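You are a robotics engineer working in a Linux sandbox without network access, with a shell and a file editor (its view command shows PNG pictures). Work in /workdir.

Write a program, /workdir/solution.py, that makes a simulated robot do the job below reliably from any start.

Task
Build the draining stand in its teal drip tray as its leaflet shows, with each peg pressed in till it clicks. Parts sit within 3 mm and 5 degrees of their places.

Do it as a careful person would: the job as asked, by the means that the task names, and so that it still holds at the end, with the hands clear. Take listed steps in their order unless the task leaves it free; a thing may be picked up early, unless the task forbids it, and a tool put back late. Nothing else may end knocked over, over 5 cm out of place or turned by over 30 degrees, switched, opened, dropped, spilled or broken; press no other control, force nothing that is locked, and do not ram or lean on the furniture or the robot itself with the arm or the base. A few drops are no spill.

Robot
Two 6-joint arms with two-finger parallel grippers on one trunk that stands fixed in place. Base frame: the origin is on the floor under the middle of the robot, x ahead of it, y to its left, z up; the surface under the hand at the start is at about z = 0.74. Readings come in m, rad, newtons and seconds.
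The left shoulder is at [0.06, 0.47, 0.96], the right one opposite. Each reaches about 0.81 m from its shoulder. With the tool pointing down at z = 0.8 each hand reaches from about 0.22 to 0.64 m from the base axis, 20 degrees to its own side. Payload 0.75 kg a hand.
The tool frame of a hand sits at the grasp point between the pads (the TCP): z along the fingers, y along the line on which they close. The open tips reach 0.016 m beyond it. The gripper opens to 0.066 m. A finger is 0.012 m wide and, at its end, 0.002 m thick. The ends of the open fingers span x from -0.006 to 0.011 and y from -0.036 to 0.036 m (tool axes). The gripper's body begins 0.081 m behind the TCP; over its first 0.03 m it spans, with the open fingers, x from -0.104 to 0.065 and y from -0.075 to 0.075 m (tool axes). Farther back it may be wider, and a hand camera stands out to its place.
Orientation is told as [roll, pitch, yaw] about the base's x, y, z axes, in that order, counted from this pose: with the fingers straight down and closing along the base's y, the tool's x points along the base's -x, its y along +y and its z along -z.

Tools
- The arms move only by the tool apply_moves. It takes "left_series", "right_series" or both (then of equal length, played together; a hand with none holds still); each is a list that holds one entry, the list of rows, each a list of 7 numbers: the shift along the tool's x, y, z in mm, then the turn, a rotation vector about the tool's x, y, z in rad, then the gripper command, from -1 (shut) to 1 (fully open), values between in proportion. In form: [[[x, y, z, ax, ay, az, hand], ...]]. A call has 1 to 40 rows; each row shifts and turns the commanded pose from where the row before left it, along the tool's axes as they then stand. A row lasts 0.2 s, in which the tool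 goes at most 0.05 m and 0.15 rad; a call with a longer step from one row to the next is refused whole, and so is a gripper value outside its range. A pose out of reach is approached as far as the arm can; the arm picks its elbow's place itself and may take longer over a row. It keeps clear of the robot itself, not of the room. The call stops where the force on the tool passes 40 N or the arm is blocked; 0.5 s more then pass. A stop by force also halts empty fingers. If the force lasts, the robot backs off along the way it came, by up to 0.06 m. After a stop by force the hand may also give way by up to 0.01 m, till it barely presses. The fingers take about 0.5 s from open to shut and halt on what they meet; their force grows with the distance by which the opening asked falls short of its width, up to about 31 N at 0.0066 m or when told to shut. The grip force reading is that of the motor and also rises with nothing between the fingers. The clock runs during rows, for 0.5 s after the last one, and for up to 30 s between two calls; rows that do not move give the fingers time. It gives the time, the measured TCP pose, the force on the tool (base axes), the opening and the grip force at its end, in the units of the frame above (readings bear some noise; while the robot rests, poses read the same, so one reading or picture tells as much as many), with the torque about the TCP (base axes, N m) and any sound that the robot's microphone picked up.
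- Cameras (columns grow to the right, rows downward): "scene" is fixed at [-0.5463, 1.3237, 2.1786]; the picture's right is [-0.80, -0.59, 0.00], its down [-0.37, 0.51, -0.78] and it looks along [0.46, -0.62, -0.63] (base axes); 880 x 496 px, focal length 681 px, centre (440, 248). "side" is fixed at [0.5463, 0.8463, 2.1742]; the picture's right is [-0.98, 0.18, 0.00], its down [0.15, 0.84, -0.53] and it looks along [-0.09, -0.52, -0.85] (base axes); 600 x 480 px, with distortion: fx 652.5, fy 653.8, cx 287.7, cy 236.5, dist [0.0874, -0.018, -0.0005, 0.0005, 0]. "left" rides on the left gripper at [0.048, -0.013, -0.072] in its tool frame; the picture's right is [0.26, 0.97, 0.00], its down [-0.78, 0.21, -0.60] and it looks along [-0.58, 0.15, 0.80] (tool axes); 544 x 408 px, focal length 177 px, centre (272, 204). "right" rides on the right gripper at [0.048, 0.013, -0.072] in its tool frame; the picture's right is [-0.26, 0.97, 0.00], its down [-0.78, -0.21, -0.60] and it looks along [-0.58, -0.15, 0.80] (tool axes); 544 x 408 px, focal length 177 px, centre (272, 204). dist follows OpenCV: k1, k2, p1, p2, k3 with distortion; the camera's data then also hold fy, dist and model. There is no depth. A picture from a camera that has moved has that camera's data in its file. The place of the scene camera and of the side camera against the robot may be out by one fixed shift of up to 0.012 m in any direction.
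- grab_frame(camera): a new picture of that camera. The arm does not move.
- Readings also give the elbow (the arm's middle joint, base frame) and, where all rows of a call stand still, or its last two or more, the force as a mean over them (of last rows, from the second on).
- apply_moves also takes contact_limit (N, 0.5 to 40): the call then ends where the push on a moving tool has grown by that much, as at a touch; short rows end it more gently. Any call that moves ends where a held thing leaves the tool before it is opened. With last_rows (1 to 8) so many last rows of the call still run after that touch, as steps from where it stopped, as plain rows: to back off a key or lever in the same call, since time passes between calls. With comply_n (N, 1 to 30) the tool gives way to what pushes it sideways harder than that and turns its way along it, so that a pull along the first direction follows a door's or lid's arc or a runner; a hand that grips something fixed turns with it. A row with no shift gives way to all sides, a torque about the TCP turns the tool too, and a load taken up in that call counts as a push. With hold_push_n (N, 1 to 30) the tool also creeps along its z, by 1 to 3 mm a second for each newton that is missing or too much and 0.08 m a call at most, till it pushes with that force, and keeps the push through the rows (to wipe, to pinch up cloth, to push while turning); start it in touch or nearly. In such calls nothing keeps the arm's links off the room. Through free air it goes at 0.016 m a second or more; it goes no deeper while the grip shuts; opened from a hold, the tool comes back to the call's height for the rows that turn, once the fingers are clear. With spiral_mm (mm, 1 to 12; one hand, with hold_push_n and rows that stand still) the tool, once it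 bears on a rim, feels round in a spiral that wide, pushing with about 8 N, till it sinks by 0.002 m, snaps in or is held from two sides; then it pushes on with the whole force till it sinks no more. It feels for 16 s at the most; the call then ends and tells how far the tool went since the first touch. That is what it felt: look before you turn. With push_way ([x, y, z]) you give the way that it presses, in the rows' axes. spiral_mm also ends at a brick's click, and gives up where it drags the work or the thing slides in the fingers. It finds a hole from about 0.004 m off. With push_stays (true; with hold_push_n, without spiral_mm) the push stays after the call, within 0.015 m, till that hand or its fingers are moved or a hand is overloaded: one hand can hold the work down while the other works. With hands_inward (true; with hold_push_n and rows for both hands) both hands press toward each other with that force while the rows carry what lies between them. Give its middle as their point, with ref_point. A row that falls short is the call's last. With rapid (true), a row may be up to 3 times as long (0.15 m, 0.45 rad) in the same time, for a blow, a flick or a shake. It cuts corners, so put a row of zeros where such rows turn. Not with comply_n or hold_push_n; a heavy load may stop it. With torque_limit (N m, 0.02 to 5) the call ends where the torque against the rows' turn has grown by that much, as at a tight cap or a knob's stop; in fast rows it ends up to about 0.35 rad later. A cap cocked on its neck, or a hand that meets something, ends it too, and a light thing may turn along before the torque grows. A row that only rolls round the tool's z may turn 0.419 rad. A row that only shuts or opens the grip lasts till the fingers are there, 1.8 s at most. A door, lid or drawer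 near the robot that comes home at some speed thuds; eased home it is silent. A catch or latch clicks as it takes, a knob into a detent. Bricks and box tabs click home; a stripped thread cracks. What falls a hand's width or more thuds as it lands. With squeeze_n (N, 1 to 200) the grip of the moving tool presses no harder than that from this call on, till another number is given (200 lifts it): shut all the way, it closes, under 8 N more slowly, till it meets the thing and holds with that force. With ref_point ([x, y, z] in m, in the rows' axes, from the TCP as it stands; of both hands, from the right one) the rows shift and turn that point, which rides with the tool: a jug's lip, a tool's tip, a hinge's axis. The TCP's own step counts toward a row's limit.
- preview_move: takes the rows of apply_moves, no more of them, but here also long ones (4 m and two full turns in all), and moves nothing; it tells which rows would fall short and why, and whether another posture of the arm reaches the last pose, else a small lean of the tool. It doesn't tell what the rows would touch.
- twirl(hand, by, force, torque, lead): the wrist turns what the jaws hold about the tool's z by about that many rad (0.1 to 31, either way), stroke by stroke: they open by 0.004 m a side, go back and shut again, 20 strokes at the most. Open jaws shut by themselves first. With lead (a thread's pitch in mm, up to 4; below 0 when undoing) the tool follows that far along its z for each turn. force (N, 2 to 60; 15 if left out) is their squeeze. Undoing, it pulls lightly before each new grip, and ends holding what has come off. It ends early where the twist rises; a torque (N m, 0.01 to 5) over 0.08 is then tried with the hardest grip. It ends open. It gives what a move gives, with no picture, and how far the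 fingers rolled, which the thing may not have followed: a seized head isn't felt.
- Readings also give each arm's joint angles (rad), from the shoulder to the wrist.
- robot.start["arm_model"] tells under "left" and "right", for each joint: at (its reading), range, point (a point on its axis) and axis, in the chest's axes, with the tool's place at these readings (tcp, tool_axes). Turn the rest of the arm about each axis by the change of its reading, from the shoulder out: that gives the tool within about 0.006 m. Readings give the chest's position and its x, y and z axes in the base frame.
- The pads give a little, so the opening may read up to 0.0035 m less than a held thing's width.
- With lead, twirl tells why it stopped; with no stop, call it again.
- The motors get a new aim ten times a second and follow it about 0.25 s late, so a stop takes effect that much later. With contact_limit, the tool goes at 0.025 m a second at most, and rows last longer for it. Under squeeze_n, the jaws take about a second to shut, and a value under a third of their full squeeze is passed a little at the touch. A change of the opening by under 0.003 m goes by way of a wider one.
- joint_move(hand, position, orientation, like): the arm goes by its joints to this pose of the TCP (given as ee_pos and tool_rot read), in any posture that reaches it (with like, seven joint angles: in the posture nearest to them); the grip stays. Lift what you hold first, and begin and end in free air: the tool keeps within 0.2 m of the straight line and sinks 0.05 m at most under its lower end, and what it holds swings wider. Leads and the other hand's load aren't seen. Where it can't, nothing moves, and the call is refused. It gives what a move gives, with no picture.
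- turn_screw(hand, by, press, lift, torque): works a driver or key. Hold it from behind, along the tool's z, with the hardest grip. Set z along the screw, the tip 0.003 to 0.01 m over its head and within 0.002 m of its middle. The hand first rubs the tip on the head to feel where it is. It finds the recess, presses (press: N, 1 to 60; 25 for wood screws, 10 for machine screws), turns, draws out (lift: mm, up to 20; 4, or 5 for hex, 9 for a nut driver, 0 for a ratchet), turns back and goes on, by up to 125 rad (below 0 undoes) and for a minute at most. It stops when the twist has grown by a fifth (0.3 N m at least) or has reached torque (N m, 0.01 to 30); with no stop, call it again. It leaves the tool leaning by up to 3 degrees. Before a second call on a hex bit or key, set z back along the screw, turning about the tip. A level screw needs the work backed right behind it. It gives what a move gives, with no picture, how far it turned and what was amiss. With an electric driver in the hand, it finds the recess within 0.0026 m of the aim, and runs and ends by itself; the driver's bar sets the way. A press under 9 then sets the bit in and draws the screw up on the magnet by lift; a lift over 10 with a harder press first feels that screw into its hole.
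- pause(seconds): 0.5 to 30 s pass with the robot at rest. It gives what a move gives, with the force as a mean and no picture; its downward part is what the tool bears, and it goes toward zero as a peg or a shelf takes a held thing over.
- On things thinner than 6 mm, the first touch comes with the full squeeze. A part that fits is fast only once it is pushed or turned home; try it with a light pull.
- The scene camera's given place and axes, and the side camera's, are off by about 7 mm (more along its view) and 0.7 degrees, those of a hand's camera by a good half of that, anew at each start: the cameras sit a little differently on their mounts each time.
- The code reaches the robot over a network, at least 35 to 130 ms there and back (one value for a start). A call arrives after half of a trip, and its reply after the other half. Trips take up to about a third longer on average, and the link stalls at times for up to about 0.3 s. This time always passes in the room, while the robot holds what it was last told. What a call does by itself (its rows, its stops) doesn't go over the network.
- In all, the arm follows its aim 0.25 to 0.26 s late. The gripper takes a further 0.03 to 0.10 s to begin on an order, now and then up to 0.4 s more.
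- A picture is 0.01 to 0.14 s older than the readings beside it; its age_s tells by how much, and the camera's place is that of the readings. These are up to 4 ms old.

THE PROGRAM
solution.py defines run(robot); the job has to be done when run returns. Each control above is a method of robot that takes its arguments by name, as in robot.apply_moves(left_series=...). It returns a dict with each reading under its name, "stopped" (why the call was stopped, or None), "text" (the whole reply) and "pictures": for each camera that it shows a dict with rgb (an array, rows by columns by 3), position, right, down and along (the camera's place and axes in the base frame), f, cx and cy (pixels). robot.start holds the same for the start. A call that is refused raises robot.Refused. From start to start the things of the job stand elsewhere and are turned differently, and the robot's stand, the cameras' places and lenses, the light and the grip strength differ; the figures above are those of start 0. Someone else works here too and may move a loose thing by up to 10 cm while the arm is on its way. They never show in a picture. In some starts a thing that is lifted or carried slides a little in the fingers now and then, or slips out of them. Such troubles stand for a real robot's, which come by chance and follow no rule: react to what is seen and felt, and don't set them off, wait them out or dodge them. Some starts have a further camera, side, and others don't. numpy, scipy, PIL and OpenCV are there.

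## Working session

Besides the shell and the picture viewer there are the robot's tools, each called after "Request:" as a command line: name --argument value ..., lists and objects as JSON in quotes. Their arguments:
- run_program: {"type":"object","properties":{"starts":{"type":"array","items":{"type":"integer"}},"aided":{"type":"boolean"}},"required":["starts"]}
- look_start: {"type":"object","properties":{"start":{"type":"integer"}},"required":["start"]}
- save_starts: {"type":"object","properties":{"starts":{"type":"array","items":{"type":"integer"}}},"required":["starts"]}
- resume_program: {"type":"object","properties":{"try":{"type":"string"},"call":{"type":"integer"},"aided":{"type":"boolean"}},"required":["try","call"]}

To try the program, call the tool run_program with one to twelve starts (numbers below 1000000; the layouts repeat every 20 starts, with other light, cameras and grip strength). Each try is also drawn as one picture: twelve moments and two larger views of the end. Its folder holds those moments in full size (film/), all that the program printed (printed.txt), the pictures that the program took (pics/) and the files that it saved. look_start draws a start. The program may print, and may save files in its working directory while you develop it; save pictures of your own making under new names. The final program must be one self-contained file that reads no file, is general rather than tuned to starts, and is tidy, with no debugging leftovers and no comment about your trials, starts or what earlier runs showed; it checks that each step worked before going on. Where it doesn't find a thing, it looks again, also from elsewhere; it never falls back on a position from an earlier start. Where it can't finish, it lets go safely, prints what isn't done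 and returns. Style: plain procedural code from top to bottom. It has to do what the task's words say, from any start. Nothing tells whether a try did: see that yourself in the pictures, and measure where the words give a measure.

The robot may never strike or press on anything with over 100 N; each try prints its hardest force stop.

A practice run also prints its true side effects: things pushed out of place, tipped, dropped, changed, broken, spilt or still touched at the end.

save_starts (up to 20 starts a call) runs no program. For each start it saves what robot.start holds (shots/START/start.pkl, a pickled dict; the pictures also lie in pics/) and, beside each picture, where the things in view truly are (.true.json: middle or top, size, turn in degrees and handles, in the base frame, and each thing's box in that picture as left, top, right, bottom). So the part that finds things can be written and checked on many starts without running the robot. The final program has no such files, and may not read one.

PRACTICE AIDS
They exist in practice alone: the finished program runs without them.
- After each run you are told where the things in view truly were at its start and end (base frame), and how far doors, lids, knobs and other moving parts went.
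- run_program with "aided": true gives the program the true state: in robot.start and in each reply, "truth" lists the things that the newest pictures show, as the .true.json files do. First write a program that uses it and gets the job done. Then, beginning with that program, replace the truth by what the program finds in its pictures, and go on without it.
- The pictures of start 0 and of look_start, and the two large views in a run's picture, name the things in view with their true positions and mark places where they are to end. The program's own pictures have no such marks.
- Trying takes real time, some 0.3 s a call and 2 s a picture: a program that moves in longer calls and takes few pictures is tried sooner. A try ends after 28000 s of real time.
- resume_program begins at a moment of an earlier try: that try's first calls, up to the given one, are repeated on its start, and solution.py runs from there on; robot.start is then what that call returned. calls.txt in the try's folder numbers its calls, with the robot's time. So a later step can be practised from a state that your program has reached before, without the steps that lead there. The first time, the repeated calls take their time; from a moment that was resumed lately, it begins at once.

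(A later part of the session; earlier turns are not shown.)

```bash
cd /workdir && cat src/p5_parts.py src/p65_stand.py src/p6_looking.py
```

```text
# ---------------------------------------------------------------- finding parts

CELL = 0.002
PLAN = np.mgrid[0.12:0.86:CELL, -0.56:0.66:CELL].T
HALF_TURN = np.radians(np.arange(0, 180, 2))
LYING = (0.012, 0.008, 0.008, 0.2, 0.08, 0.05)
SUNK = {'holder': (0.006, 0.006, 0.001, 0.003, 0.003, 0.001), 'hole': (0.001, 0.001, 0.0015, 0.06, 0.06, 0.001)}


def plan_view(views, height, layer=lambda view: view['image']):
    """A layer of the pictures as seen from above at one height, blended."""
    points = np.dstack([PLAN, np.full(PLAN.shape[:2], height)]).astype(np.float32)
    total, weights = 0, 0
    for view in views:
        pixels, rays = project(view, points), view['pose'][:3, 3].astype(np.float32) - points
        weight = (sample(view['free'], pixels) > 2) * rays[..., 2] ** 2 * 0.01 / (rays ** 2).sum(2) ** 2.5
        total, weights = total + np.atleast_3d(sample(layer(view), pixels)) * weight[..., None], weights + weight
    return (total / (weights[..., None] + 1e-3)).astype(np.float32)


def search_plan(image, yaws, rate):
    """For each cell, the best rating over all headings, and that heading. rate is handed a function
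    that gives the image's means over a box at (u, v) of some length and width, in the turned axes."""
    rows, columns = image.shape[:2]
    best, best_yaw = np.full((rows, columns), -np.inf), np.zeros((rows, columns))
    for yaw in yaws:
        c, s = abs(np.cos(yaw)), abs(np.sin(yaw))
        extent = (int(columns * c + rows * s), int(columns * s + rows * c))
        warp = cv2.getRotationMatrix2D((columns / 2, rows / 2), np.degrees(yaw), 1)
        warp[:, 2] += (np.array(extent) - (columns, rows)) / 2
        turned = cv2.warpAffine(image, warp, extent, borderMode=cv2.BORDER_REPLICATE)

        def mean(u, v, length, width):
            box = tuple(2 * int(side / CELL / 2) + 1 for side in (length, width))
            return np.roll(cv2.blur(turned, box), (-round(v / CELL), -round(u / CELL)), (0, 1))

        rating = cv2.warpAffine(rate(mean), warp, (columns, rows), flags=cv2.INTER_LINEAR | cv2.WARP_INVERSE_MAP)
        best_yaw[rating > best] = yaw
        best = np.maximum(best, rating)
    return best, best_yaw


def peaks(rating, yaws, least, length, width, count):
    """The best cells as (rating, x, y, heading), each ruling out a strip around itself."""
    rating, found = rating.copy(), []
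    while len(found) < count and rating.max() > least:
        cell = np.unravel_index(rating.argmax(), rating.shape)
        found.append((rating[cell], *PLAN[cell], yaws[cell]))
        local = np.abs((PLAN - PLAN[cell]) @ spin(2, yaws[cell])[:2, :2])
        rating[(local[..., 0] < length / 2) & (local[..., 1] < width / 2)] = -np.inf
    return found


def find_leaflet(views):
    """The leaflet, by the line where its white foot meets the table; or None."""
    image = plan_view(views, TABLE + 0.002)
    white = np.clip(4 * (image.min(2) / (image.max(2) + 0.15) - 0.42), 0, 1) * (image.min(2) > 0.35)

    def rate(mean):
        beside = mean(0.012, 0.235, 0.014, 0.03) + mean(0.012, -0.235, 0.014, 0.03)
        return mean(0.009, 0, 0.012, 0.41) - mean(-0.009, 0, 0.012, 0.41) - 0.15 * beside

    rating, yaws = search_plan(white.astype(np.float32), np.radians(np.arange(-50, 51)), rate)
    rating[(PLAN[..., 0] < 0.4) | (np.abs(PLAN[..., 1]) > 0.4)] = 0
    for rated, x, y, yaw in peaks(rating, yaws, 0.35, 1, 1, 1):
        return dict(kind='leaflet', pose=flat_pose(x, y, TABLE, yaw) @ pose(turn=spin(1, 0.46)), met=rated)
    return None


def best_views(thing, views, count):
    points = carry(thing['pose'], np.linspace(*SHAPES[thing['kind']]['bounds'], 7))
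    worth = [np.mean((sample(view['free'], project(view, points)) > 4) / size(points - view['pose'][:3, 3]) ** 2)
             for view in views]
    return [views[i] for i in np.argsort(worth)[::-1][:count] if worth[i] > 0]


def overlaps(thing, others):
    points = carry(thing['pose'], load_balls(thing['kind'], np.eye(4))[:, :3])
    return any((box_gaps(other, points) < 0.001).sum() > 3 for other in others if other['kind'] != 'tray')


def merit(found):
    """The share of a fit's edges that are met, less if few of them are in view."""
    return found['met'] * found['marks'] / (found['marks'] + 200 * SHAPES[found['kind']]['radius'])


def choose(guesses, wanted, others, least):
    """The set of guesses that fits best, of the kinds wanted and not where something else is."""
    guesses = [guess for guess in sorted(guesses, key=merit, reverse=True)
               if merit(guess) > least and guess['kind'] in wanted and not overlaps(guess, others)]
    sets = []
    for kinds in permutations(sorted({guess['kind'] for guess in guesses})):
        chosen = []
        for guess in sorted(guesses, key=lambda guess: kinds.index(guess['kind'])):
            if sum(each['kind'] == guess['kind'] for each in chosen) < wanted.count(guess['kind']) and not overlaps(guess, chosen):
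                chosen.append(guess)
        sets.append(chosen)
    return max(sets, key=lambda chosen: sum((merit(each) - 0.4) * SHAPES[each['kind']]['radius'] for each in chosen))


def fit_standing(peg, views, others):
    """Fits a peg that stands upright in the holder, or in a hole, where it may lean to any side."""
    leans = [(0, 0, 0)] + list(0.09 * spin(2, np.arange(6) * np.pi / 3)[..., 0]) * (peg['sunk'] == 'hole')
    guesses = [dict(peg, pose=pose(peg['pose'][:3, 3], rotation(lean))) for lean in leans]
    return max((fit(guess, views, SUNK[peg['sunk']], (6, 4, 2, 2), others) for guess in guesses),
               key=lambda found: merit(found) - 0.5 * size(found['pose'][:2, 2]))


def find_standing_pegs(views, wanted, others, holes):
    """Pegs stand in one of the given holes, or in the holder, where they show as spots that no picture sees blue."""
    def blue(view):
        return (view['image'][..., 2] > 0.95 * view['image'][..., 0]).astype(np.float32) * (1 - view['teal'])

    share = (plan_view(views, PEG_FOOT + 0.022, blue) + plan_view(views, PEG_FOOT + 0.032, blue))[..., 0] / 2
    around = np.min([np.roll(cv2.blur(share, (5, 5)), shift, (0, 1))
                     for shift in ((9, 0), (-9, 0), (0, 9), (0, -9))], 0)
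    rating = 0.5 * around + 0.5 * cv2.blur(share, (19, 19)) - 2.5 * cv2.blur(share, (3, 3))
    spots = [pose((x, y, PEG_FOOT)) for _, x, y, _ in peaks(rating, np.zeros(rating.shape), 0.1, 0.04, 0.04, 14)]
    guesses = [dict(kind=kind, pose=foot, sunk=sunk) for sunk, feet in (('holder', spots), ('hole', holes))
               for foot in feet for kind in PEGS]
    guesses = [fit_standing(guess, best_views(guess, views, 10), others) for guess in guesses if not overlaps(guess, others)]
    return choose(guesses, wanted, others, 0.5)


def spread_of(thing, spread):
    """A spread given along and across a part's length, put in the order of its own axes."""
    return np.array(spread)[[2, 1, 0, 5, 4, 3]] if thing['kind'] in PEGS else np.array(spread)


def resting_poses(kind, axis):
    """The ways in which a part may lie along the x of a pose, with its middle at that pose's origin."""
    if kind in PEGS:
        return axis @ pose(turn=spin(1, np.array([-1, 1]) * np.pi / 2)) @ pose((0, 0, -(PEGS[kind] + TENON) / 2))
    return axis @ pose(turn=spin(0, np.arange(4) * np.pi / 2))


def fit_lying(kinds, axis, views, others):
    """Fits of all the ways to lie about an axis; if none is good, also where the best one fits along its length."""
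    def fit_all(axis):
        ways = [dict(kind=kind, pose=T) for kind in kinds for T in resting_poses(kind, axis)]
        near = best_views(ways[0], views, 6)
        fits = [fit(way, near, spread_of(way, LYING), (6, 4, 2, 2), others) for way in ways]
        best = int(np.argmax([merit(found) for found in fits]))
        return fits, fits[best], fits[best]['pose'] @ inverse(ways[best]['pose']) @ axis, near

    fits, best, axis, near = fit_all(axis)
    if 0.4 < merit(best) < 0.78:
        slides = SHAPES[best['kind']]['radius'] * np.linspace(-0.9, 0.9, 25)[:, None] * axis[:3, 0]
        merits = [merit(fit(dict(best, pose=shifted(best['pose'], slide)), near, spread_of(best, LYING), (3,), others))
                  for slide in slides]
        fits += fit_all(shifted(axis, slides[np.argmax(merits)]))[0]
    return fits


def bright_strips(images, length, width, border):
    """Strips of bright wood with darker borders in plan views at some heights, as (the height's number, x, y, heading)."""
    def rate(mean):
        halves = [(u, mean(u, 0, length / 2 - 0.004, width)) for u in (-length / 4, length / 4)]
        sides = sum(np.tanh(5 * (inside - mean(u, v, length / 2, 0.004))) for u, inside in halves for v in (-border, border))
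        ends = sum(np.tanh(5 * (mean(u - 0.006 * np.sign(u), 0, 0.004, width) - mean(u + 0.006 * np.sign(u), 0, 0.004, width)))
                   for u in (-length / 2, length / 2))
        return (sides + 0.7 * ends) / 5.4

    ratings, yaws = np.swapaxes([search_plan(np.log(image[..., 0] + 0.05), HALF_TURN, rate) for image in images], 0, 1)
    ratings *= np.array([cv2.blur(image[..., 0] - 1.15 * image[..., 2], (3, 3)) > 0.05 for image in images])
    level = ratings.argmax(0)
    strips = peaks(ratings.max(0), np.take_along_axis(yaws, level[None], 0)[0], 0.3, 1.2 * length, 0.03, 40)
    return [(level.flat[size(PLAN - (x, y)).argmin()], x, y, yaw) for _, x, y, yaw in strips]


def find_lying(views, wanted, others):
    """Parts of the wanted kinds that lie about."""
    lengths = {kind: PEGS[kind] - TENON if kind in PEGS else BARS[kind]['length'] for kind in wanted}
    tops = (0.020, 0.027, 0.035) if len(wanted) > 2 else (0.012, 0.020, 0.027, 0.035, 0.045, 0.055)
    images = [plan_view(views, TABLE + top) for top in tops]
    guesses = []
    for length in sorted(set(lengths.values()), reverse=True):
        kinds, tried = [kind for kind in lengths if lengths[kind] == length], 0
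        width, border, half = (0.008, 0.010, PEG_RADIUS) if kinds[0] in PEGS else (0.016, 0.016, 0.012)
        for level, x, y, yaw in bright_strips(images, length, width, border):
            axis = flat_pose(x, y, TABLE + tops[level] - half, yaw)
            sure = [guess for guess in guesses if merit(guess) > 0.78]
            if tried < 8 and not overlaps(dict(kind=kinds[0], pose=resting_poses(kinds[0], axis)[0]), others + sure):
                guesses += fit_lying(kinds, axis, views, others)
                tried += 1
    return choose(guesses, wanted, others, 0.64)


# ---------------------------------------------------------------- the stand

def stand_slots():
    """The places in the leaflet's order, each with its pose in the tray's axes and the slots that it rests on."""
    slots = [dict(kind='bearer', seat=flat_pose(x, 0, TRAY_FLOOR + 0.014, np.pi / 2), on=()) for x in POCKETS]
    slots += [dict(kind=kind, seat=pose((0, y, TRAY_FLOOR + 0.026)), on=(0, 1))
              for kind, y in zip(('plate rail', 'plate rail', 'cup rail'), LANES)]
    for kind, rail in (('long peg', 4), ('short peg', 3), ('short peg', 2)):
        slots += [dict(kind=kind, seat=shifted(slots[rail]['seat'], (x, 0, 0.0122 - TENON)), on=(rail,), hole=hole)
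                  for hole, x in enumerate(BARS[slots[rail]['kind']]['holes'])]
    return slots


SLOTS = stand_slots()
ENTRY = {'bearer': 0.008, 'plate rail': 0.015, 'cup rail': 0.015, 'long peg': TENON, 'short peg': TENON}
AT_BOTTOM = 0.0025
IN_HOLE = 0.008


def placed():
    return {thing['slot']: thing for thing in WORLD['things'] if 'slot' in thing}


def seated_bars():
    return [part for part in placed().values() if part['kind'] in BARS and not part.get('unchecked')]


def unfinished():
    """The slots that are empty, or hold a bar not yet seen seated or a peg that has not clicked."""
    done = [part['slot'] for part in seated_bars() + [part for part in placed().values() if part.get('clicked')]]
    return [slot for slot in range(len(SLOTS)) if slot not in done]


def free_slots(kind):
    return [slot for slot in range(len(SLOTS)) if SLOTS[slot]['kind'] == kind and slot not in placed()]


def slot_pose(slot):
    return WORLD['tray']['pose'] @ SLOTS[slot]['seat']


def set_tray(T):
    WORLD['tray']['pose'] = flat_pose(*T[:2, 3], TABLE, heading(T))
    for part in placed().values():
        part['pose'] = WORLD['tray']['pose'] @ part['seat']


def settle(part, slot):
    if part['kind'] in PEGS:
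        level = np.clip((part['pose'] - slot_pose(slot))[2, 3], 0, 0.006)
        tip = slot_pose(slot)[:3, 3] + level * UP
        part.update(sunk='hole', pose=slot_pose(slot) if part.get('clicked') else pose(tip, part['pose'][:3, :3]))
    part.update(slot=slot, seat=inverse(WORLD['tray']['pose']) @ part['pose'])


def nearest_like(part, target):
    ways = target @ like_turns(part['kind'], 360)
    return ways[np.argmax(np.einsum('kij,ij->k', ways[:, :3, :3], part['pose'][:3, :3]))]


def misfit(part, target):
    """How far the part's corners are from where they belong, at most."""
    return size(corners(part) - corners(dict(part, pose=nearest_like(part, target)))).max()


def hole_under(peg):
    """The free slot in whose hole the peg's tip stands, if any."""
    for slot in free_slots(peg['kind']):
        off = carry(inverse(slot_pose(slot)), peg['pose'][:3, 3])
        if size(off[:2]) < 0.005 and abs(off[2]) < IN_HOLE and peg['pose'][2, 2] > 0.95:
            return slot
    return None


def hole_cost(peg, slot):
    """How unlikely the peg is to click in this hole. The pegs fit a rail's holes in the order in which they
    stand in the holder, counted from either end of the rail; holes that gave no click are put back."""
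    rail, = SLOTS[slot]['on']
    last = len(BARS[SLOTS[rail]['kind']]['holes']) - 1
    pairs = [(other['number'] % 4, SLOTS[at]['hole']) for at, other in [*placed().items(), (slot, peg)]
             if SLOTS[at]['on'] == (rail,)]
    in_order = all(number == hole for number, hole in pairs) or all(number == last - hole for number, hole in pairs)
    return peg['tried'].count(slot) + 1.5 * (not in_order) + 0.3 * (rail != (3, 2, 4)[peg['number'] // 4 % 3])


def targets_for(part):
    """The poses of the slots that the part may go to next."""
    costs = {slot: hole_cost(part, slot) if part['kind'] in PEGS else 0 for slot in free_slots(part['kind'])}
    return {slot: slot_pose(slot) for slot, cost in costs.items() if cost == min(costs.values())}


# ---------------------------------------------------------------- looking around

def look(arm):
    picture = listen(WORLD['robot'].grab_frame(camera=arm['hand']))['pictures'][arm['hand']]
    return make_view(picture, arm)


def viewpoints(arm, points, lowest, count=400):
    """Clear postures with the hand somewhere over the points."""
    chance, tries = WORLD['chance'], 30 * count
    places = chance.uniform([*(points.min(0)[:2] - 0.12), lowest], [*(points.max(0)[:2] + 0.12), lowest + 0.16], (tries, 3))
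    turns = rotation(chance.normal(0, (0.35, 0.35, 0), (tries, 3))) @ spin(2, chance.uniform(-np.pi, np.pi, tries))
    q = joints_for(arm, pose(places, turns @ DOWN))
    q = q[(room(q) > 0.08) & (np.abs(q[:, 3]) < 1.4) & (places[:, 0] > 0.17) & (np.abs(places[:, 1] - 0.05) < 0.52)]
    return q[:2 * count][clearance(arm, q[:2 * count]) > 0.035][:count]


def sight_quality(arm, q, points):
    """How well the hand's camera sees each point from each posture: near, steep and past the fingers."""
    eyes = tool_pose(arm, q) @ eye_in_tool(arm)
    free = cv2.erode(np.pad(~finger_mask(arm, 12), 1).astype(np.float32), np.ones((15, 15)))[1:-1, 1:-1]
    rays = eyes[:, None, :3, 3] - points
    shown = sample(free, project(dict(arm['lens'], pose=eyes), points))
    return shown * np.maximum(unit(rays)[..., 2], 0) * (0.22 / np.maximum(size(rays), 0.19)) ** 2


def visit(arm, postures):
    """Takes a picture from each of the postures that can be reached, nearest first."""
    postures = list(postures)
    while postures:
        goal = postures.pop(int(np.argmin([size((q - arm['q']) * (2, 2, 1, 1, 1, 0.7)) for q in postures])))
        if find_route(arm, goal) is not None:
            travel(arm, goal)
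            yield look(arm)


def survey(arm, points, count, lowest=0.86):
    """Pictures that together show the points well."""
    q = viewpoints(arm, points, lowest)
    if len(q) == 0:
        return []
    quality, seen, chosen = sight_quality(arm, q, points), np.zeros(len(points)), []
    for _ in range(min(count, len(q))):
        gain = -np.exp(-(seen + quality)).sum(1)
        gain[chosen] = -np.inf
        chosen.append(int(gain.argmax()))
        seen += quality[chosen[-1]]
    return list(visit(arm, q[chosen]))


def table_points(x, y):
    grid = np.mgrid[x[0]:x[1]:0.03, y[0]:y[1]:0.03].reshape(2, -1).T
    return np.c_[grid, np.full(len(grid), TABLE + 0.02)]


def park(arm):
    """Takes the hand up and to its own side."""
    side = np.sign(arm['shoulder'][1])
    goal = joints_for(arm, pose((0.29, 0.44 * side, 1.02), DOWN))
    if np.abs(goal - arm['q']).max() > 0.1:
        travel(arm, goal)


def telling_postures(arm, tray, count):
    """Postures from which sightings of the tray tell most about the arm's errors."""
    rim = carry(tray['pose'], SHAPES['tray']['edges'][::6, :3])
    q = viewpoints(arm, rim, 0.87, 1500)
    quality = sight_quality(arm, q, rim)
    worth = quality.mean(1) * (quality > 0).mean(1) ** 3
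    best = np.argsort(-worth)[:len(q) // 4]
    effects = np.array([error_effect(arm, each, arm['errors'], tray['pose'][:3, 3])[1] for each in q[best]])
    effects = np.concatenate([effects, np.tile(-np.eye(6)[:, (0, 1, 5)], (len(best), 1, 1))], 2)
    effects *= np.sqrt(worth[best, None, None]) / np.array([0.0005] * 3 + [0.002] * 3)[:, None]
    gains, known, chosen = np.swapaxes(effects, 1, 2) @ effects, np.diag(np.r_[ERROR_SPREAD, 1, 1, 1] ** -2.0), []
    for _ in range(count):
        merit = np.linalg.slogdet(known + gains)[1]
        merit[chosen] = -np.inf
        chosen.append(int(merit.argmax()))
        known = known + gains[chosen[-1]]
    return q[best[chosen]]


def calibrate(tray):
    """Measures both arms' errors on the tray and returns the pictures taken since it last moved."""
    sightings = []
    for arm in ARMS.values():
        park(partner(arm))
        for count in (5, 7, 5, 5):
            for view in visit(arm, telling_postures(arm, tray, count)):
                sighting = sight_tray(view, tray)
                sightings += [sighting] if sighting else []
            if not sightings:
                continue
            result = solve_errors(sightings, 0)
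            if (result['misses'] > 6).sum() > 1:
                result = min((solve_errors(sightings, at) for at in range(len(sightings))), key=lambda r: r['cost'])
            tray['pose'] = result['tray']
            for each, errors in zip(ARMS.values(), result['errors']):
                each['errors'] = errors
            if sum(s['view']['arm'] is arm and miss < 6 for s, miss in zip(sightings, result['misses'])) >= 10:
                break
        else:
            raise Trouble('the %s arm could not measure itself on the tray' % arm['hand'])
    views = [sighting['view'] for sighting in sightings[result['moved_at']:]]
    for view in views:
        place_view(view)
    note('calibration', result['moved_at'], result['misses'], result['errors'] * 1000, tray['pose'][:2, 3] * 1000, np.degrees(heading(tray['pose'])))
    return views
```

```bash
cd /workdir && cat src/p7_grips.py; cat build.sh rec.py ed.py dev.py sh.py
```

```text
# ---------------------------------------------------------------- choosing grips

PAD = np.array([0.0025, 0, 0.008])
SPARE = 0.012
GRIP = np.dtype([('pose', float, (4, 4)), ('width', float), ('cost', float)])


def tip_reach(lean):
    """How far the fingertips reach below the middle of the pads when the hand leans."""
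    return 0.008 * np.cos(lean) + 0.0065 * abs(np.sin(lean))


def bar_grips(length, height, notches, holes, **_):
    offsets = np.arange(-0.08, 0.081, 0.02) if holes else (-0.081, -0.031, 0.031, 0.081)
    for face in range(4):
        half, width = (WIDTH / 2, height) if face % 2 else (height / 2, WIDTH)
        tips = 0.020 if holes and face % 2 == 0 else 0.016
        for offset in offsets:
            for lean in np.radians(np.arange(-40, 41, 10)):
                at_pads = pose((offset, 0, half - tips + tip_reach(lean)), spin(1, lean) @ DOWN)
                yield pose(turn=spin(0, face * np.pi / 2)) @ at_pads, width, (offset / 0.09) ** 2 + (lean / 0.9) ** 2


def peg_grips(length):
    for depth in np.arange(0.012, length - TENON - 0.008, 0.012):
        for lean in np.radians([0, -10, -20, -30, -45, -60, -90, 10, 60, 90]):
            aside = np.sign(lean) * (tip_reach(np.pi / 2 - abs(lean)) - 0.0045) * (abs(lean) > 0.7)
            at_pads = pose((aside, 0, length - depth), spin(1, lean) @ DOWN)
            yield at_pads, 2 * PEG_RADIUS, ((depth - 0.030) / 0.04) ** 2 + ((lean + 0.25) / 0.8) ** 2 + 0.5 * (lean > 0)


def all_grips(kind):
    """The ways to hold a part: the tool's pose in the part's axes, the width gripped and a cost."""
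    grips = np.array(list(bar_grips(**BARS[kind]) if kind in BARS else peg_grips(PEGS[kind])), GRIP)
    grips['pose'] = grips['pose'] @ pose(-PAD)
    gaps = box_gaps(dict(kind=kind, pose=np.eye(4)), carry(grips['pose'], PALM[:, :3])) - PALM[:, 3]
    return grips[gaps.min(1) > 0.006]


def fingertip(turn):
    """The point of the shut fingers that is lowest when the tool is turned so."""
    return pose((0.0025 - 0.0055 * np.clip(turn[2, 0] / 0.14, -1, 1), 0, 0.016))


def peg_presses(length):
    for lean in np.radians([0, -10, -20, -30, -45, 10, 20, 30]):
        turn = spin(1, lean) @ DOWN
        yield pose((0, 0, length), turn) @ inverse(fingertip(turn)), 0.0, (lean / 0.5) ** 2


GRIPS = {kind: all_grips(kind) for kind in (*BARS, *PEGS)}
PRESSES = {kind: np.array(list(peg_presses(length)), GRIP) for kind, length in PEGS.items()}


def like_turns(kind, count=24):
    """The turns that leave a part looking the same."""
    return pose(turn=spin(2, np.linspace(0, 2 * np.pi, count if kind in PEGS else 2, endpoint=False)))


def sight_blocked(arm, tools, peg, others):
    """For each pose of the tool, whether another peg would hide this peg's tip from the camera."""
    eyes, shares = (tools @ eye_in_tool(arm))[:, None, :3, 3], np.linspace(0.2, 0.9, 8)[:, None]
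    line = eyes * shares + carry(peg['pose'], TENON * UP) * (1 - shares)
    return sum(box_gaps(other, line).min(1) < 0.008 for other in others if other['kind'] in PEGS) > 0


def rate_rest(arm, thing, grips, others):
    """For each grip on a thing at rest, the cost and the tool's pose, in the best of the like turns."""
    tools = thing['pose'] @ like_turns(thing['kind'])[:, None] @ grips['pose']
    q = joints_for(arm, tools)
    ease = np.minimum(room(q), room(joints_for(arm, shifted(tools, RISE * UP))) + 0.03)
    gaps = np.zeros(ease.shape)
    for width in set(grips['width']):
        test = (ease > 0.02) & (grips['width'] == width) & (tools[..., 2, 2] < -0.4)
        if test.any():
            gaps[test] = np.min([room_gaps(shifted(tools[test], rise * UP), hand_balls(width + SPARE), others)
                                 for rise in (0, RISE / 3, RISE)], 0)
    costs = grips['cost'] + np.exp(-np.abs(ease) / 0.1) + 0.1 * q[..., 3] ** 2 + 2 * np.exp(-np.abs(gaps) / 0.003)
    costs += np.exp((0.6 - q[..., 2]) / 0.25) + WORLD['chance'].uniform(0, 0.5 * WORLD['setbacks'], costs.shape)
    costs[gaps < 0.0005] = np.inf
    if thing['kind'] in PEGS and thing['pose'][2, 3] > PEG_FOOT + 0.015:
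        costs[gaps > 0] += 1.2 * sight_blocked(arm, tools[gaps > 0], thing, others)
    best = costs.argmin(0), np.arange(len(grips))
    return costs[best], tools[best]


def meeting_poses(kind):
    """Poses of a part in the free air between the two shoulders."""
    chance = np.random.default_rng(0)
    middles = chance.uniform((0.30, -0.08, 0.92), (0.44, 0.08, 1.0), (4000, 3))
    turns = Rotation.from_quat(chance.normal(size=(4000, 4))).as_matrix()
    poses = pose(middles, turns) @ pose(-np.mean(SHAPES[kind]['bounds'], 0))
    poses = poses[np.abs(turns[:, 2, 0]) < (0.4 if kind in BARS else 1)][:1200]
    return poses[room_gaps(poses, load_balls(kind, np.eye(4)), WORLD['things']) >= AMPLE]


def rate_handover(giver, kind, given, taken):
    """For each pair of grips, the cost of a handover, the part's pose for it and the taker's grip on it."""
    meetings = meeting_poses(kind)
    taken = (like_turns(kind, 4)[:, None] @ taken['pose']).reshape(-1, 4, 4), len(taken)
    eases = []
    for arm, grips in ((giver, given['pose']), (partner(giver), taken[0])):
        tools = meetings @ grips[:, None]
        q = joints_for(arm, tools)
        ease = np.minimum(np.minimum(room(q), 0.35), 0.5 * (-0.3 - tools[..., 2, 2])) - 0.04 * q[..., 3] ** 2
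        eases.append(ease.astype(np.float32))
    balls = hand_balls(0.034, FINGER_BALLS)
    centres = carry(taken[0], balls[:, :3])
    costs, where = [], []
    for grip, ease in zip(given['pose'], eases[0]):
        both = np.minimum(ease, eases[1])
        gaps = ball_gaps(centres, balls[:, 3], carry(grip, balls[:, :3]), balls[:, 3])
        cost = 1 + np.exp(-np.abs(both.max(1)) / 0.1) + 2 * np.exp(-np.abs(gaps) / 0.015)
        costs.append(np.where((both.max(1) > 0.05) & (gaps > 0.008), cost, np.inf))
        where.append(both.argmax(1))
    costs, where = np.array(costs), np.array(where)
    best = costs.reshape(len(given), -1, taken[1]).argmin(1) * taken[1] + np.arange(taken[1])
    return np.take_along_axis(costs, best, 1), meetings[np.take_along_axis(where, best, 1)], taken[0][best]


def cheapest(costs, count):
    order = np.argsort(costs)[:count]
    return order[np.isfinite(costs[order])]


def rate_onward(arm, part, grips, target, handovers):
    """For each grip, the least cost of bringing the part to the target, and the handover to begin with, if any."""
    costs = rate_rest(arm, dict(part, pose=target), grips, things_but(part))[0]
    firsts = [None] * len(grips)
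    if handovers and len(grips):
        next_grips = GRIPS[part['kind']]
        onward = rate_onward(partner(arm), part, next_grips, target, handovers - 1)[0]
        best = cheapest(onward, 40)
        if len(best):
            ways, meetings, taken = rate_handover(arm, part['kind'], grips, next_grips[best])
            ways += onward[best]
            for i, j in enumerate(ways.argmin(1)):
                if ways[i, j] < costs[i]:
                    costs[i], firsts[i] = ways[i, j], (meetings[i, j], taken[i, j], next_grips['width'][best[j]])
    return costs, firsts


def plan_pick(parts):
    """The cheapest pick, as part, arm, the tool's pose and the width gripped. A peg's grip should also serve
    for the other holes that it may have to try."""
    for handovers in range(3):
        plans = [(np.inf,)]
        for part in parts:
            grips = GRIPS[part['kind']]
            for arm in ARMS.values():
                costs, tools = rate_rest(arm, part, grips, things_but(part))
                best = cheapest(costs, 40)
                if len(best):
                    onward = np.array([rate_onward(arm, part, grips[best], target, handovers)[0]
                                       for target in targets_for(part).values()])
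                    total = costs[best] + onward.min(0)
                    fallback = np.minimum(onward, 6).max(0) * (part['kind'] in PEGS)
                    i = np.argmin(total + fallback)
                    plans.append((total[i], part, arm, tools[best[i]], grips['width'][best[i]]))
        cost, *plan = min(plans, key=lambda plan: plan[0])
        if cost < (2.5, np.inf, np.inf)[handovers]:
            note('PLAN', plan[0]['kind'], plan[0].get('number'), plan[1]['hand'], 'cost', cost, 'handovers', handovers)
            return plan
    raise Trouble('no hand can bring a %s to its place' % parts[0]['kind'])
#!/bin/bash
# build.sh [experiment file [run call]]: development build with recording; with run+call the state after that call is embedded
cd /workdir; cat src/p*.py $1 rec.py > solution.py
python3 - $2 $3 <<'PY'
import sys,pickle,base64
st=None
if len(sys.argv)>2:
    L=pickle.load(open(f'/workdir/runs/{sys.argv[1]}/log.pkl','rb'));st=base64.b64encode(L[int(sys.argv[2])+1][1]['blob']).decode()
open('/workdir/solution.py','a').write('STATE = %r\n'%st)
PY
python3 -c "import ast;ast.parse(open('solution.py').read())"; wc -l solution.py


# ---- development only
import pickle, time, traceback, base64, sys, zlib
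np.set_printoptions(linewidth=220, suppress=True, precision=1)
LOG, NOTES = [], []
CAP, MAXSET = 2100, 9
class Capped(Exception): pass
def note(*a):
    NOTES.append(' '.join(['[%d]' % (len(LOG) - 1)] + [str(np.round(x, 2) if isinstance(x, (float, np.floating)) else x) for x in a]))
_print = print
def print(*a):
    note('PRINT', *a); _print('[%d]' % (len(LOG) - 1), *[str(x)[:160] if 'Traceback' not in str(x) else str(x)[-500:] for x in a], flush=True)
def blob():
    return zlib.compress(pickle.dumps((ARMS, {k: v for k, v in WORLD.items() if k not in ('robot', 'views')})), 1)
def slim(o):
    return dict(o, pictures={k: dict(p, rgb=None) for k, p in o.get('pictures', {}).items()})
class Rec:
    def __init__(s, robot):
        s.r = robot; LOG.append(('start', {}, robot.start)); s.start = robot.start; s.Refused = robot.Refused
    def __getattr__(s, n):
        f = getattr(s.r, n)
        def g(**k):
            if LOG[-1][2].get('time_s', 0) - s.start['time_s'] > CAP or sum('Setback' in x for x in NOTES) > MAXSET: raise Capped()
            b = blob()
            o = f(**k)
            LOG.append((n, dict(k, blob=b), slim(o)))
            if n == 'apply_moves':
                x = [l for l in o['text'].split('\n') if not l.startswith(('left_', 'right_', 'chest', 'time_s')) and 'joints allow' not in l and 'truth' not in l[:8]]
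                if x: (note if x == ['heard: snap'] else print)('REPLY', x)
            return o
        return g
def restore(robot):
    arms, world = pickle.loads(zlib.decompress(base64.b64decode(STATE)))
    ARMS.update(arms); WORLD.update(world, robot=robot)
    for a in ARMS.values(): take_reading(a, robot.start)
_run = run
def run(robot):
    t0, w0 = time.process_time(), time.time()
    try: _run(Rec(robot))
    except Capped: print('CAPPED', unfinished())
    except Exception: print(traceback.format_exc())
    finally:
        LOG.append(('end', dict(blob=blob()), {}))
        pickle.dump(LOG, open('log.pkl', 'wb'))
        open('notes.txt', 'w').write('\n'.join(NOTES) + '\n')
        print('sim %.0f' % max(l[2].get('time_s', 0) for l in LOG), 'cpu %.0f wall %.0f calls %d pictures %d' % (time.process_time() - t0, time.time() - w0, len(LOG), sum(l[0] == 'grab_frame' for l in LOG)))
def sub(f,a,b,n=1):
    s=open(f).read()
    assert s.count(a)>=1,(f,a)
    assert n==0 or s.count(a)==n,(f,a,s.count(a))
    open(f,'w').write(s.replace(a,b))
def between(f,a,b,new):
    s=open(f).read();i=s.index(a);j=s.index(b,i) if b else len(s)
    open(f,'w').write(s[:i]+new+s[j:])
P1,P2,P3,P4,P5,P6,P65,P7,P8,P9=['src/%s.py'%n for n in 'p1_geometry p2_motion p3_vision p4_finding p5_parts p6_looking p65_stand p7_grips p8_handling p9_job'.split()]
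# offline helpers
import pickle,glob,sys,time
import numpy as np,cv2
np.set_printoptions(linewidth=200,suppress=True,precision=2)
for _f in sorted(glob.glob('/workdir/src/p*.py')): exec(compile(open(_f).read(),_f,'exec'))
import zlib
class Lazy(dict):
    def __getitem__(s,k): return cv2.imread(dict.__getitem__(s,'file'))[...,::-1].copy() if k=='rgb' else dict.__getitem__(s,k)
def load(run):
    L=pickle.load(open(f'/workdir/runs/{run}/log.pkl','rb'))
    fs=sorted((f for f in glob.glob(f'/workdir/runs/{run}/pics/*.png') if not f.split('/')[-1].startswith('000')),key=lambda f:int(f.split('/')[-1].split('_')[0]))
    G=[l for l in L if l[0]=='grab_frame']
    if G and G[0][2]['pictures'][G[0][1]['camera']]['rgb'] is None:
        for l,f in zip(G,fs[len(fs)-len(G):]): c=l[1]['camera'];l[2]['pictures'][c]=Lazy(l[2]['pictures'][c],file=f)
    return L
def draw(view,things,others=(),sc=2,rot=True,reach=3,crop=None):
    im=np.clip(view['image']*200,0,255).astype(np.uint8)[...,::-1].copy()
    im[(view['free']<=0),2]+=40
    im=cv2.resize(im,None,fx=sc,fy=sc,interpolation=cv2.INTER_CUBIC)
    for t in things:
        P,S=edge_marks(t,view,[o for o in others if o is not t])
        if not len(P): continue
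        px,n=edge_pixels(t,view,P)
        f,sh=find_edges(view,S,px,n,reach)
        for p,a,b in zip(px,f,sh):
            c=(0,255,0) if abs(a)<0.9 and b>0.012 else (0,0,255)
            cv2.circle(im,tuple(int(x) for x in np.round(((p+0.5)*sc-0.5)*16)),int(16*max(0.6,sc*0.35)),c,-1,cv2.LINE_AA,4)
    if crop: im=im[int(crop[1]*sc):int(crop[3]*sc),int(crop[0]*sc):int(crop[2]*sc)]
    return im[::-1,::-1].copy() if rot else im
def sheet(ims,cols,out='v/a.png',labels=None):
    h=max(i.shape[0] for i in ims);w=max(i.shape[1] for i in ims);M=np.zeros((-(-len(ims)//cols)*h,cols*w,3),np.uint8)
    for k,i in enumerate(ims):
        i=i.copy()
        if labels: cv2.putText(i,str(labels[k]),(3,14),0,0.5,(0,255,255),1)
        M[(k//cols)*h:(k//cols)*h+i.shape[0],(k%cols)*w:(k%cols)*w+i.shape[1]]=i
    cv2.imwrite('/workdir/'+out,M)
def views_of(L):
    for h in HANDS: ARMS[h]=new_arm(L[0][2],h)
    V=[]
    for i,(n,k,r) in enumerate(L):
        if n=='grab_frame':
            c=k['camera'];V.append(make_view(r['pictures'][c],ARMS.get(c)));V[-1]['call']=i;V[-1]['tag']=k.get('tag')
        elif 'left_ee_pos' in r:
            for h in HANDS: take_reading(ARMS[h],r)
    return V
import json
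def replay(L,first=0,last=None):
    """views of a recorded run, placed with the last errors of the run"""
    for h in HANDS: ARMS[h]=new_arm(L[0][2],h);ARMS[h]['errors']=[l for l in L if l[0]=='apply_moves'][-1][1]['state'][h]['errors']
    V=[]
    for i,(n,k,r) in enumerate(L[:last]):
        if n=='grab_frame':
            if i<first: continue
            c=k['camera'];V.append(make_view(r['pictures'][c],ARMS.get(c)));V[-1].update(call=i,tag=k.get('tag'),state=k['state'])
        elif 'left_ee_pos' in r:
            for h in HANDS: take_reading(ARMS[h],r)
    return V
def truth(s):
    th={}
    for f in glob.glob(f'/workdir/shots/{s%20}/pics/*.true.json'):
        for t in json.load(open(f))['things']: th[(t['name'],tuple(t['centre']))]=t
    return list(th.values())
SURVEYS=['008_start0','008_start1','008_start2']+['010_start%d'%s for s in (24,29,31,32,33,34,35)]
def note(*a): print(*a)

def state_at(L,i):
    b=L[i][1]['blob'];arms,world=pickle.loads(zlib.decompress(b) if b[0]==0x78 else b);ARMS.update(arms);WORLD.update(world)
def view_at(L,i):
    state_at(L,i);c=L[i][1]['camera'];return make_view(L[i][2]['pictures'][c],ARMS.get(c))
def shown(L,i,sc=2,crop=None,after=True):
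    v=view_at(L,i)
    if after: state_at(L,i+1)
    th=WORLD['things']
    return draw(v,[t for t in th if t['kind'] in ('tray',*BARS,*PEGS)],th,sc,crop=crop)
from dev import *
# sh.py RUN cols scale calls... [:x0,y0,x1,y1]
L=load(sys.argv[1]);crop=None;cs=[]
for a in sys.argv[4:]:
    if a[0]==':': crop=list(map(int,a[1:].split(',')))
    else: cs.append(int(a))
sheet([shown(L,c,float(sys.argv[3]),crop) for c in cs],int(sys.argv[2]),labels=cs)
```

```bash
cd /workdir && cat src/p8_handling.py
```

```text
# ---------------------------------------------------------------- watching parts

BAR_IN_HAND = (0.002, 0.0007, 0.002, 0.005, 0.03, 0.005)
PEG_IN_HAND = (0.0001, 0.0007, 0.001, 0.004, 0.04, 0.006)
SLIDES = np.array([(x, 0, z, 0, turn, 0) for x in range(-3, 4) for z in range(-4, 5) for turn in range(-4, 5)])
ON_TABLE = (0.006, 0.006, 0.002, 0.004, 0.004, 0.03)
IN_PLACE = (0.001, 0.001, 0.0005, 0.002, 0.002, 0.006)


def see_stand(views):
    """Measures anew where the tray stands, together with the bars in it."""
    found = fit(WORLD['tray'], views, ON_TABLE, (6, 4, 2, 2), WORLD['things'], seated_bars())
    note('stand', found['met'], found['marks'], difference(WORLD['tray']['pose'], found['pose']) * 1000)
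    if found['met'] < 0.45 or found['marks'] < 12:
        WORLD['tray']['doubted'] = True
        raise Trouble('the tray is not where it was')
    set_tray(found['pose'])
    return found['pose']


def see_slot(slot, view):
    """Where this picture shows a slot to be, going by the tray and by the bars that the slot rests on."""
    tray = see_stand([view])
    target, shifts = tray @ SLOTS[slot]['seat'], []
    for below in SLOTS[slot]['on']:
        bar = placed()[below]
        found = fit(dict(bar, pose=tray @ bar['seat']), [view], IN_PLACE, (3, 2, 2), things_but(bar))
        contact = carry(target, (POCKETS[below] if bar['kind'] == 'bearer' else 0, 0, 0))
        shifts.append(carry(found['pose'] @ inverse(nearest_like(bar, tray @ SLOTS[below]['seat'])), contact) - contact)
    if shifts:
        note('supports', *np.array(shifts) * 1000)
        skew = (shifts[-1] - shifts[0]) @ target[:3, 1] / (POCKETS[1] - POCKETS[0])
        target = shifted(target @ pose(turn=spin(2, skew)), np.mean(shifts, 0))
    return target


def fit_resting(part, views, others):
    if part.get('sunk'):
        found = fit_standing(part, views, others)
    else:
        spread = spread_of(part, (0.005, 0.005, 0.002, 0.008, 0.012, 0.02))
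        found = fit(part, views, spread_about(pose(carry(inverse(part['pose']), middle(part))), spread), (6, 4, 2, 2), others)
    note('part', found['met'], found['marks'], difference(part['pose'], found['pose']) * 1000)
    return found


def see_part(part, views):
    """Measures anew where a part is. One that is not seen is lost, unless a hand holds it."""
    found, holders = fit_resting(part, views, things_but(part)), [arm for arm in ARMS.values() if arm['load'] is part]
    last = fit_resting(dict(part, pose=found['pose']), views[-1:], things_but(part)) if len(views) > 1 else found
    if last['marks'] >= 20 and last['met'] > found['met'] + 0.25:
        found = last
    if found['met'] < 0.5 or found['marks'] < 8 or last['met'] < 0.4 and last['marks'] >= 20:
        if not holders:
            lose(part)
        raise Trouble('the %s is not where it was' % part['kind'])
    part['pose'] = found['pose']
    for arm in holders:
        arm['hold'] = inverse(tool_pose(arm)) @ part['pose']


def see_load(arm, view, sunk=None):
    """Measures how the held part sits in the fingers, where it may have slid or swung."""
    load, tool = arm['load'], tool_pose(arm, view['q'])
    is_peg = load['kind'] in PEGS
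    along = arm['hold'][:3, 2 if is_peg else 0]
    between_pads = pose(PAD, spin(1, np.arctan2(along[0], along[2])))
    pads, fits = tool @ between_pads, []
    distances = np.abs(SLIDES) @ (3 if is_peg else 1, 0, 1, 0, 1, 0)
    for far, enough in enumerate((0.8, 0.62, 0.55, 0.5, 0.4)):
        for step in SLIDES[distances == far] * (0.004, 0, 0.004, 0, 0.07, 0):
            guess = dict(load, pose=moved(pads, step) @ inverse(between_pads) @ arm['hold'], sunk=sunk)
            spread = spread_about(inverse(guess['pose']) @ pads, PEG_IN_HAND if is_peg else BAR_IN_HAND)
            found = fit(guess, [view], spread, (4, 2, 2), things_but(load))
            fits.append((found['met'] * min(1, found['marks'] / 15) - 0.03 * far, found))
        rating, found = max(fits, key=lambda each: each[0])
        if rating > enough:
            note('load', far, found['met'], found['marks'], difference(arm['hold'], inverse(tool) @ found['pose']) * 1000)
            arm['hold'], load['pose'] = inverse(tool) @ found['pose'], found['pose']
            return
    raise Trouble('the %s is not seen in the hand' % load['kind'])


# ---------------------------------------------------------------- picking and handing over

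def squared(part, hold):
    """The hold once the pads have drawn the part to their middle and lie flat on it."""
    if part['kind'] in PEGS:
        across = unit(np.cross(hold[:3, 2], np.cross((0, 1, 0), hold[:3, 2])))
    else:
        across = max(hold[:3, :3].T, key=lambda axis: abs(axis[1]))
    hold = pose(PAD, rotation(np.cross(across, (0, np.sign(across[1]), 0)))) @ pose(-PAD) @ hold
    return shifted(hold, (0, -hold[1, 3], 0))


def close_on(arm, part, width):
    set_grip(arm, 0)
    note('closed', arm['opening'] * 1000, 'of', width * 1000)
    if not width - 0.005 < arm['opening'] < width + 0.003:
        set_grip(arm, width + SPARE)
        raise Trouble('the fingers missed the ' + part['kind'])
    arm.update(load=part, hold=squared(part, inverse(tool_pose(arm)) @ part['pose']), width=width)
    WORLD['click'] = False


def let_go(arm):
    arm['load'] = None
    set_grip(arm, arm['width'] + 0.008)


def close_in(arm, part, grip, way):
    """Brings the open fingers round a part in stages, and looks at it before and after each."""
    views = [look(arm)]
    see_part(part, views)
    for distance in (0.026, 0):
        glide(arm, shifted(part['pose'] @ grip, distance * way))
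        views.append(look(arm))
        see_part(part, views)
    note('miss', difference(part['pose'] @ grip, tool_pose(arm)) * 1000)


def pick(part, arm, tool, width):
    park(partner(arm))
    set_grip(arm, width + SPARE)
    travel(arm, joints_for(arm, shifted(tool, RISE * UP)))
    close_in(arm, part, inverse(part['pose']) @ tool, UP)
    slot = hole_under(part) if part.get('sunk') == 'hole' else None
    close_on(arm, part, width)
    part.update(home=part.get('home', part['pose']), sunk=None)
    if slot is None or draw_out(arm, slot):
        glide(arm, shifted(tool_pose(arm), RISE * UP))
        see_load(arm, look(arm))


def hand_over(giver, meeting, grip, width):
    taker, part = partner(giver), giver['load']
    park(taker)
    set_grip(taker, width + SPARE)
    travel(giver, joints_for(giver, meeting @ inverse(giver['hold'])))
    see_load(giver, look(giver))
    back = -(part['pose'] @ grip)[:3, 2]
    travel(taker, joints_for(taker, shifted(part['pose'] @ grip, RISE * back)))
    close_in(taker, part, grip, back)
    close_on(taker, part, width)
    let_go(giver)
    glide(giver, moved(tool_pose(giver), (0, 0, -RISE, 0, 0, 0)))
    park(giver)
    see_load(taker, look(taker))


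def bring(arm, targets):
    """Carries the held part to a place over the handiest of the targets, by way of the other hand if need be.
    Tells which arm then holds it, and the target's key."""
    part = arm['load']
    for handovers in (1, 2, 1, 0):
        grip = np.array([(inverse(arm['hold']), arm['width'], 0)], GRIP)
        ways = {key: rate_onward(arm, part, grip, target, handovers) for key, target in targets.items()}
        key = min(ways, key=lambda key: ways[key][0][0])
        (cost,), (first,) = ways[key]
        note('BRING', key, arm['hand'], 'cost', cost, 'handover' if first else 'direct')
        if first:
            hand_over(arm, *first)
            arm = partner(arm)
        elif np.isfinite(cost):
            tool = rate_rest(arm, dict(part, pose=targets[key]), grip, things_but(part))[1][0]
            park(partner(arm))
            travel(arm, joints_for(arm, shifted(tool, RISE * UP)))
            return arm, key
    raise Trouble('the %s cannot be brought to its place' % part['kind'])


# ---------------------------------------------------------------- setting parts in

SWINGS = (0.002, 0.002, 0.003, 0.003, 0.004)


def align(arm, slot, sunk=None):
    """Looks at the held part and at its slot, and tells the pose that the part has to reach."""
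    view = look(arm)
    see_load(arm, view, sunk)
    return nearest_like(arm['load'], see_slot(slot, view))


def land(arm, slot, target, swing):
    """Brings the held part just over its slot, looks again, and lowers it with a wiggle till it bears on something."""
    part = arm['load']
    for _ in range(3):
        glide(arm, shifted(target, (ENTRY[part['kind']] + 0.008) * UP) @ inverse(arm['hold']))
        target = align(arm, slot)
        if size(part['pose'][:2, 2]) < 0.05 and size((part['pose'] - target)[:2, 3]) < 0.005:
            break
    lower(arm, target, arm['hold'], (swing, swing, 0 if part['kind'] in PEGS else 6 * swing))


def release(arm, slot):
    ease_off(arm)
    settle(arm['load'], slot)
    let_go(arm)
    glide(arm, shifted(tool_pose(arm), RISE * UP))


def place_bar(arm, slot):
    """Lowers the held bar into its slot, anew if it lands on an edge, lets go and checks it."""
    bar, target = arm['load'], align(arm, slot)
    for swing in SWINGS:
        land(arm, slot, target, swing)
        target = align(arm, slot)
        note('HEIGHT', difference(target, bar['pose']) * 1000, 'F', bearing(arm))
        if (bar['pose'] - target)[2, 3] < AT_BOTTOM:
            bar['unchecked'] = True
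            release(arm, slot)
            return check_bar(bar, [look(arm)])
        ease_off(arm)
    raise Trouble('the %s does not go into its place' % bar['kind'])


def check_bar(bar, views):
    """Keeps a bar that was set down as placed only if the pictures show it seated."""
    target = see_stand(views) @ SLOTS[bar['slot']]['seat']
    slot, bar['unchecked'] = bar.pop('slot'), False
    found = fit_resting(bar, views, things_but(bar))
    note('SEATED', slot, misfit(found, target) * 1000, difference(nearest_like(found, target), found['pose']) * 1000)
    if found['met'] < 0.5:
        lose(bar)
        raise Trouble('the %s is not seen in its place' % bar['kind'])
    bar['pose'] = found['pose']
    if misfit(bar, target) > 0.0045:
        raise Trouble('the %s is not seated' % bar['kind'])
    bar['pose'] = nearest_like(bar, flat_pose(*bar['pose'][:2, 3], slot_pose(slot)[2, 3], heading(bar['pose'])))
    settle(bar, slot)


def draw_out(arm, slot):
    """Lifts the held peg a little and tells whether it comes free. If its rail comes along, the peg sticks in its
    hole: it is put back and let go."""
    peg, rail, start = arm['load'], placed()[SLOTS[slot]['on'][0]], tool_pose(arm)
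    hole = pose(carry(inverse(rail['pose']), slot_pose(slot)[:3, 3]))
    glide(arm, shifted(start, 0.009 * UP))
    view, rise = look(arm), (tool_pose(arm) - start)[2, 3]
    stays = fit(rail, [view], IN_PLACE, (4, 2, 2), things_but(rail))
    hanging = [dict(rail, pose=moved(rail['pose'] @ hole, (0, 0, rise, 0, slope, 0)) @ inverse(hole)) for slope in (-0.04, 0, 0.04)]
    hangs = max((fit(guess, [view], spread_about(hole, (0.001, 0.001, 0.001, 0.02, 0.03, 0.01)), (4, 2, 2), things_but(rail))
                 for guess in hanging), key=lambda found: found['met'])
    lifted = (hangs['pose'] @ hole - stays['pose'] @ hole)[2, 3]
    note('DRAW', 'rise', rise * 1000, 'stays', stays['met'], stays['marks'], 'hangs', hangs['met'], hangs['marks'], lifted * 1000)
    if hangs['met'] < stays['met'] + 0.05 or lifted < rise / 2:
        return True
    lower(arm, start @ arm['hold'], arm['hold'], (0.001, 0.001, 0))
    peg['clicked'] = WORLD['click'] or peg['tried'].count(slot) > 1
    release(arm, slot)
    return False


def sighted_level(arm, slot):
    """How high the held peg's tip stands over the bottom of its hole, and the pose that it has down there."""
    peg, target = arm['load'], align(arm, slot, 'hole')
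    note('HEIGHT', (peg['pose'] - target)[:3, 3] * 1000, 'tilt', peg['pose'][:2, 2] * 1000, 'F', bearing(arm), 'click', WORLD['click'])
    return (peg['pose'] - target)[2, 3], target


def place_peg(arm, slot):
    """Sets the held peg into a hole and presses it. It is let go if it clicks or sticks halfway, and drawn out again
    if it stands on the rim or has dropped to the bottom without a click."""
    peg, target = arm['load'], align(arm, slot)
    for swing in SWINGS:
        WORLD['click'] = False
        land(arm, slot, target, swing)
        ease_off(arm)
        level, target = sighted_level(arm, slot)
        if level < IN_HOLE and not WORLD['click']:
            gripped = carry(inverse(arm['hold']), PAD)[2] * UP
            press(arm, carry(arm['hold'], gripped), carry(target, gripped), range(7, 20 if level > AT_BOTTOM else 14, 3))
            if not WORLD['click']:
                level, target = sighted_level(arm, slot)
        note('PEG', peg['number'], 'slot', slot, 'level', level * 1000, 'click', WORLD['click'])
        if WORLD['click'] or AT_BOTTOM < level < IN_HOLE:
            peg['clicked'] = WORLD['click']
            return release(arm, slot)
        if level <= AT_BOTTOM:
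            peg['tried'].append(slot)
        if not draw_out(arm, slot):
            return
        if level <= AT_BOTTOM:
            return glide(arm, shifted(tool_pose(arm), RISE * UP))
    raise Trouble('the %s does not go into its hole' % peg['kind'])


def press_home(peg):
    """Presses with the fingertips on the head of a peg that stands in a hole. One that lies at the bottom without
    a click, or has withstood three presses, is left to be picked up again."""
    slot, length, ways = peg['slot'], PEGS[peg['kind']], []
    for arm in ARMS.values():
        costs, tools = rate_rest(arm, dict(peg, pose=slot_pose(slot)), PRESSES[peg['kind']], things_but(peg))
        costs += 0.3 * np.abs(joints_for(arm, tools) - arm['q']).sum(1)
        ways.append((costs.min(), arm, tools[costs.argmin()]))
    cost, arm, tool = min(ways, key=lambda way: way[0])
    if not np.isfinite(cost):
        raise Trouble('no hand can press on the ' + peg['kind'])
    park(partner(arm))
    set_grip(arm, 0.03)
    travel(arm, joints_for(arm, shifted(tool, 0.025 * UP)))
    view, tip = look(arm), fingertip(tool)
    home = carry(see_slot(slot, view), length * UP)
    see_part(peg, [view])
    head = pose((*carry(peg['pose'], length * UP)[:2], home[2]), tool[:3, :3])
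    set_grip(arm, 0.003)
    glide(arm, shifted(head, 0.012 * UP) @ inverse(tip))
    WORLD['click'] = False
    level = lower(arm, head, tip, (0, 0, 0))
    peg['presses'] = peg.get('presses', 0) + 1
    hardest = min(20 + 6 * peg['presses'], 35) if level > AT_BOTTOM else 20
    after = press(arm, tip[:3, 3], home, range(8, hardest + 1, 3))
    note('PRESSED', peg['number'], 'slot', slot, 'level', level * 1000, after * 1000, 'click', WORLD['click'])
    peg['clicked'] = WORLD['click']
    settle(peg, slot)
    if not peg['clicked'] and (abs(after) < AT_BOTTOM or peg['presses'] % 3 == 0):
        peg['pose'][2, 3] = slot_pose(slot)[2, 3] + max(after, 0)
        peg['tried'].append(peg.pop('slot'))
    glide(arm, shifted(tool_pose(arm), 0.03 * UP))
```

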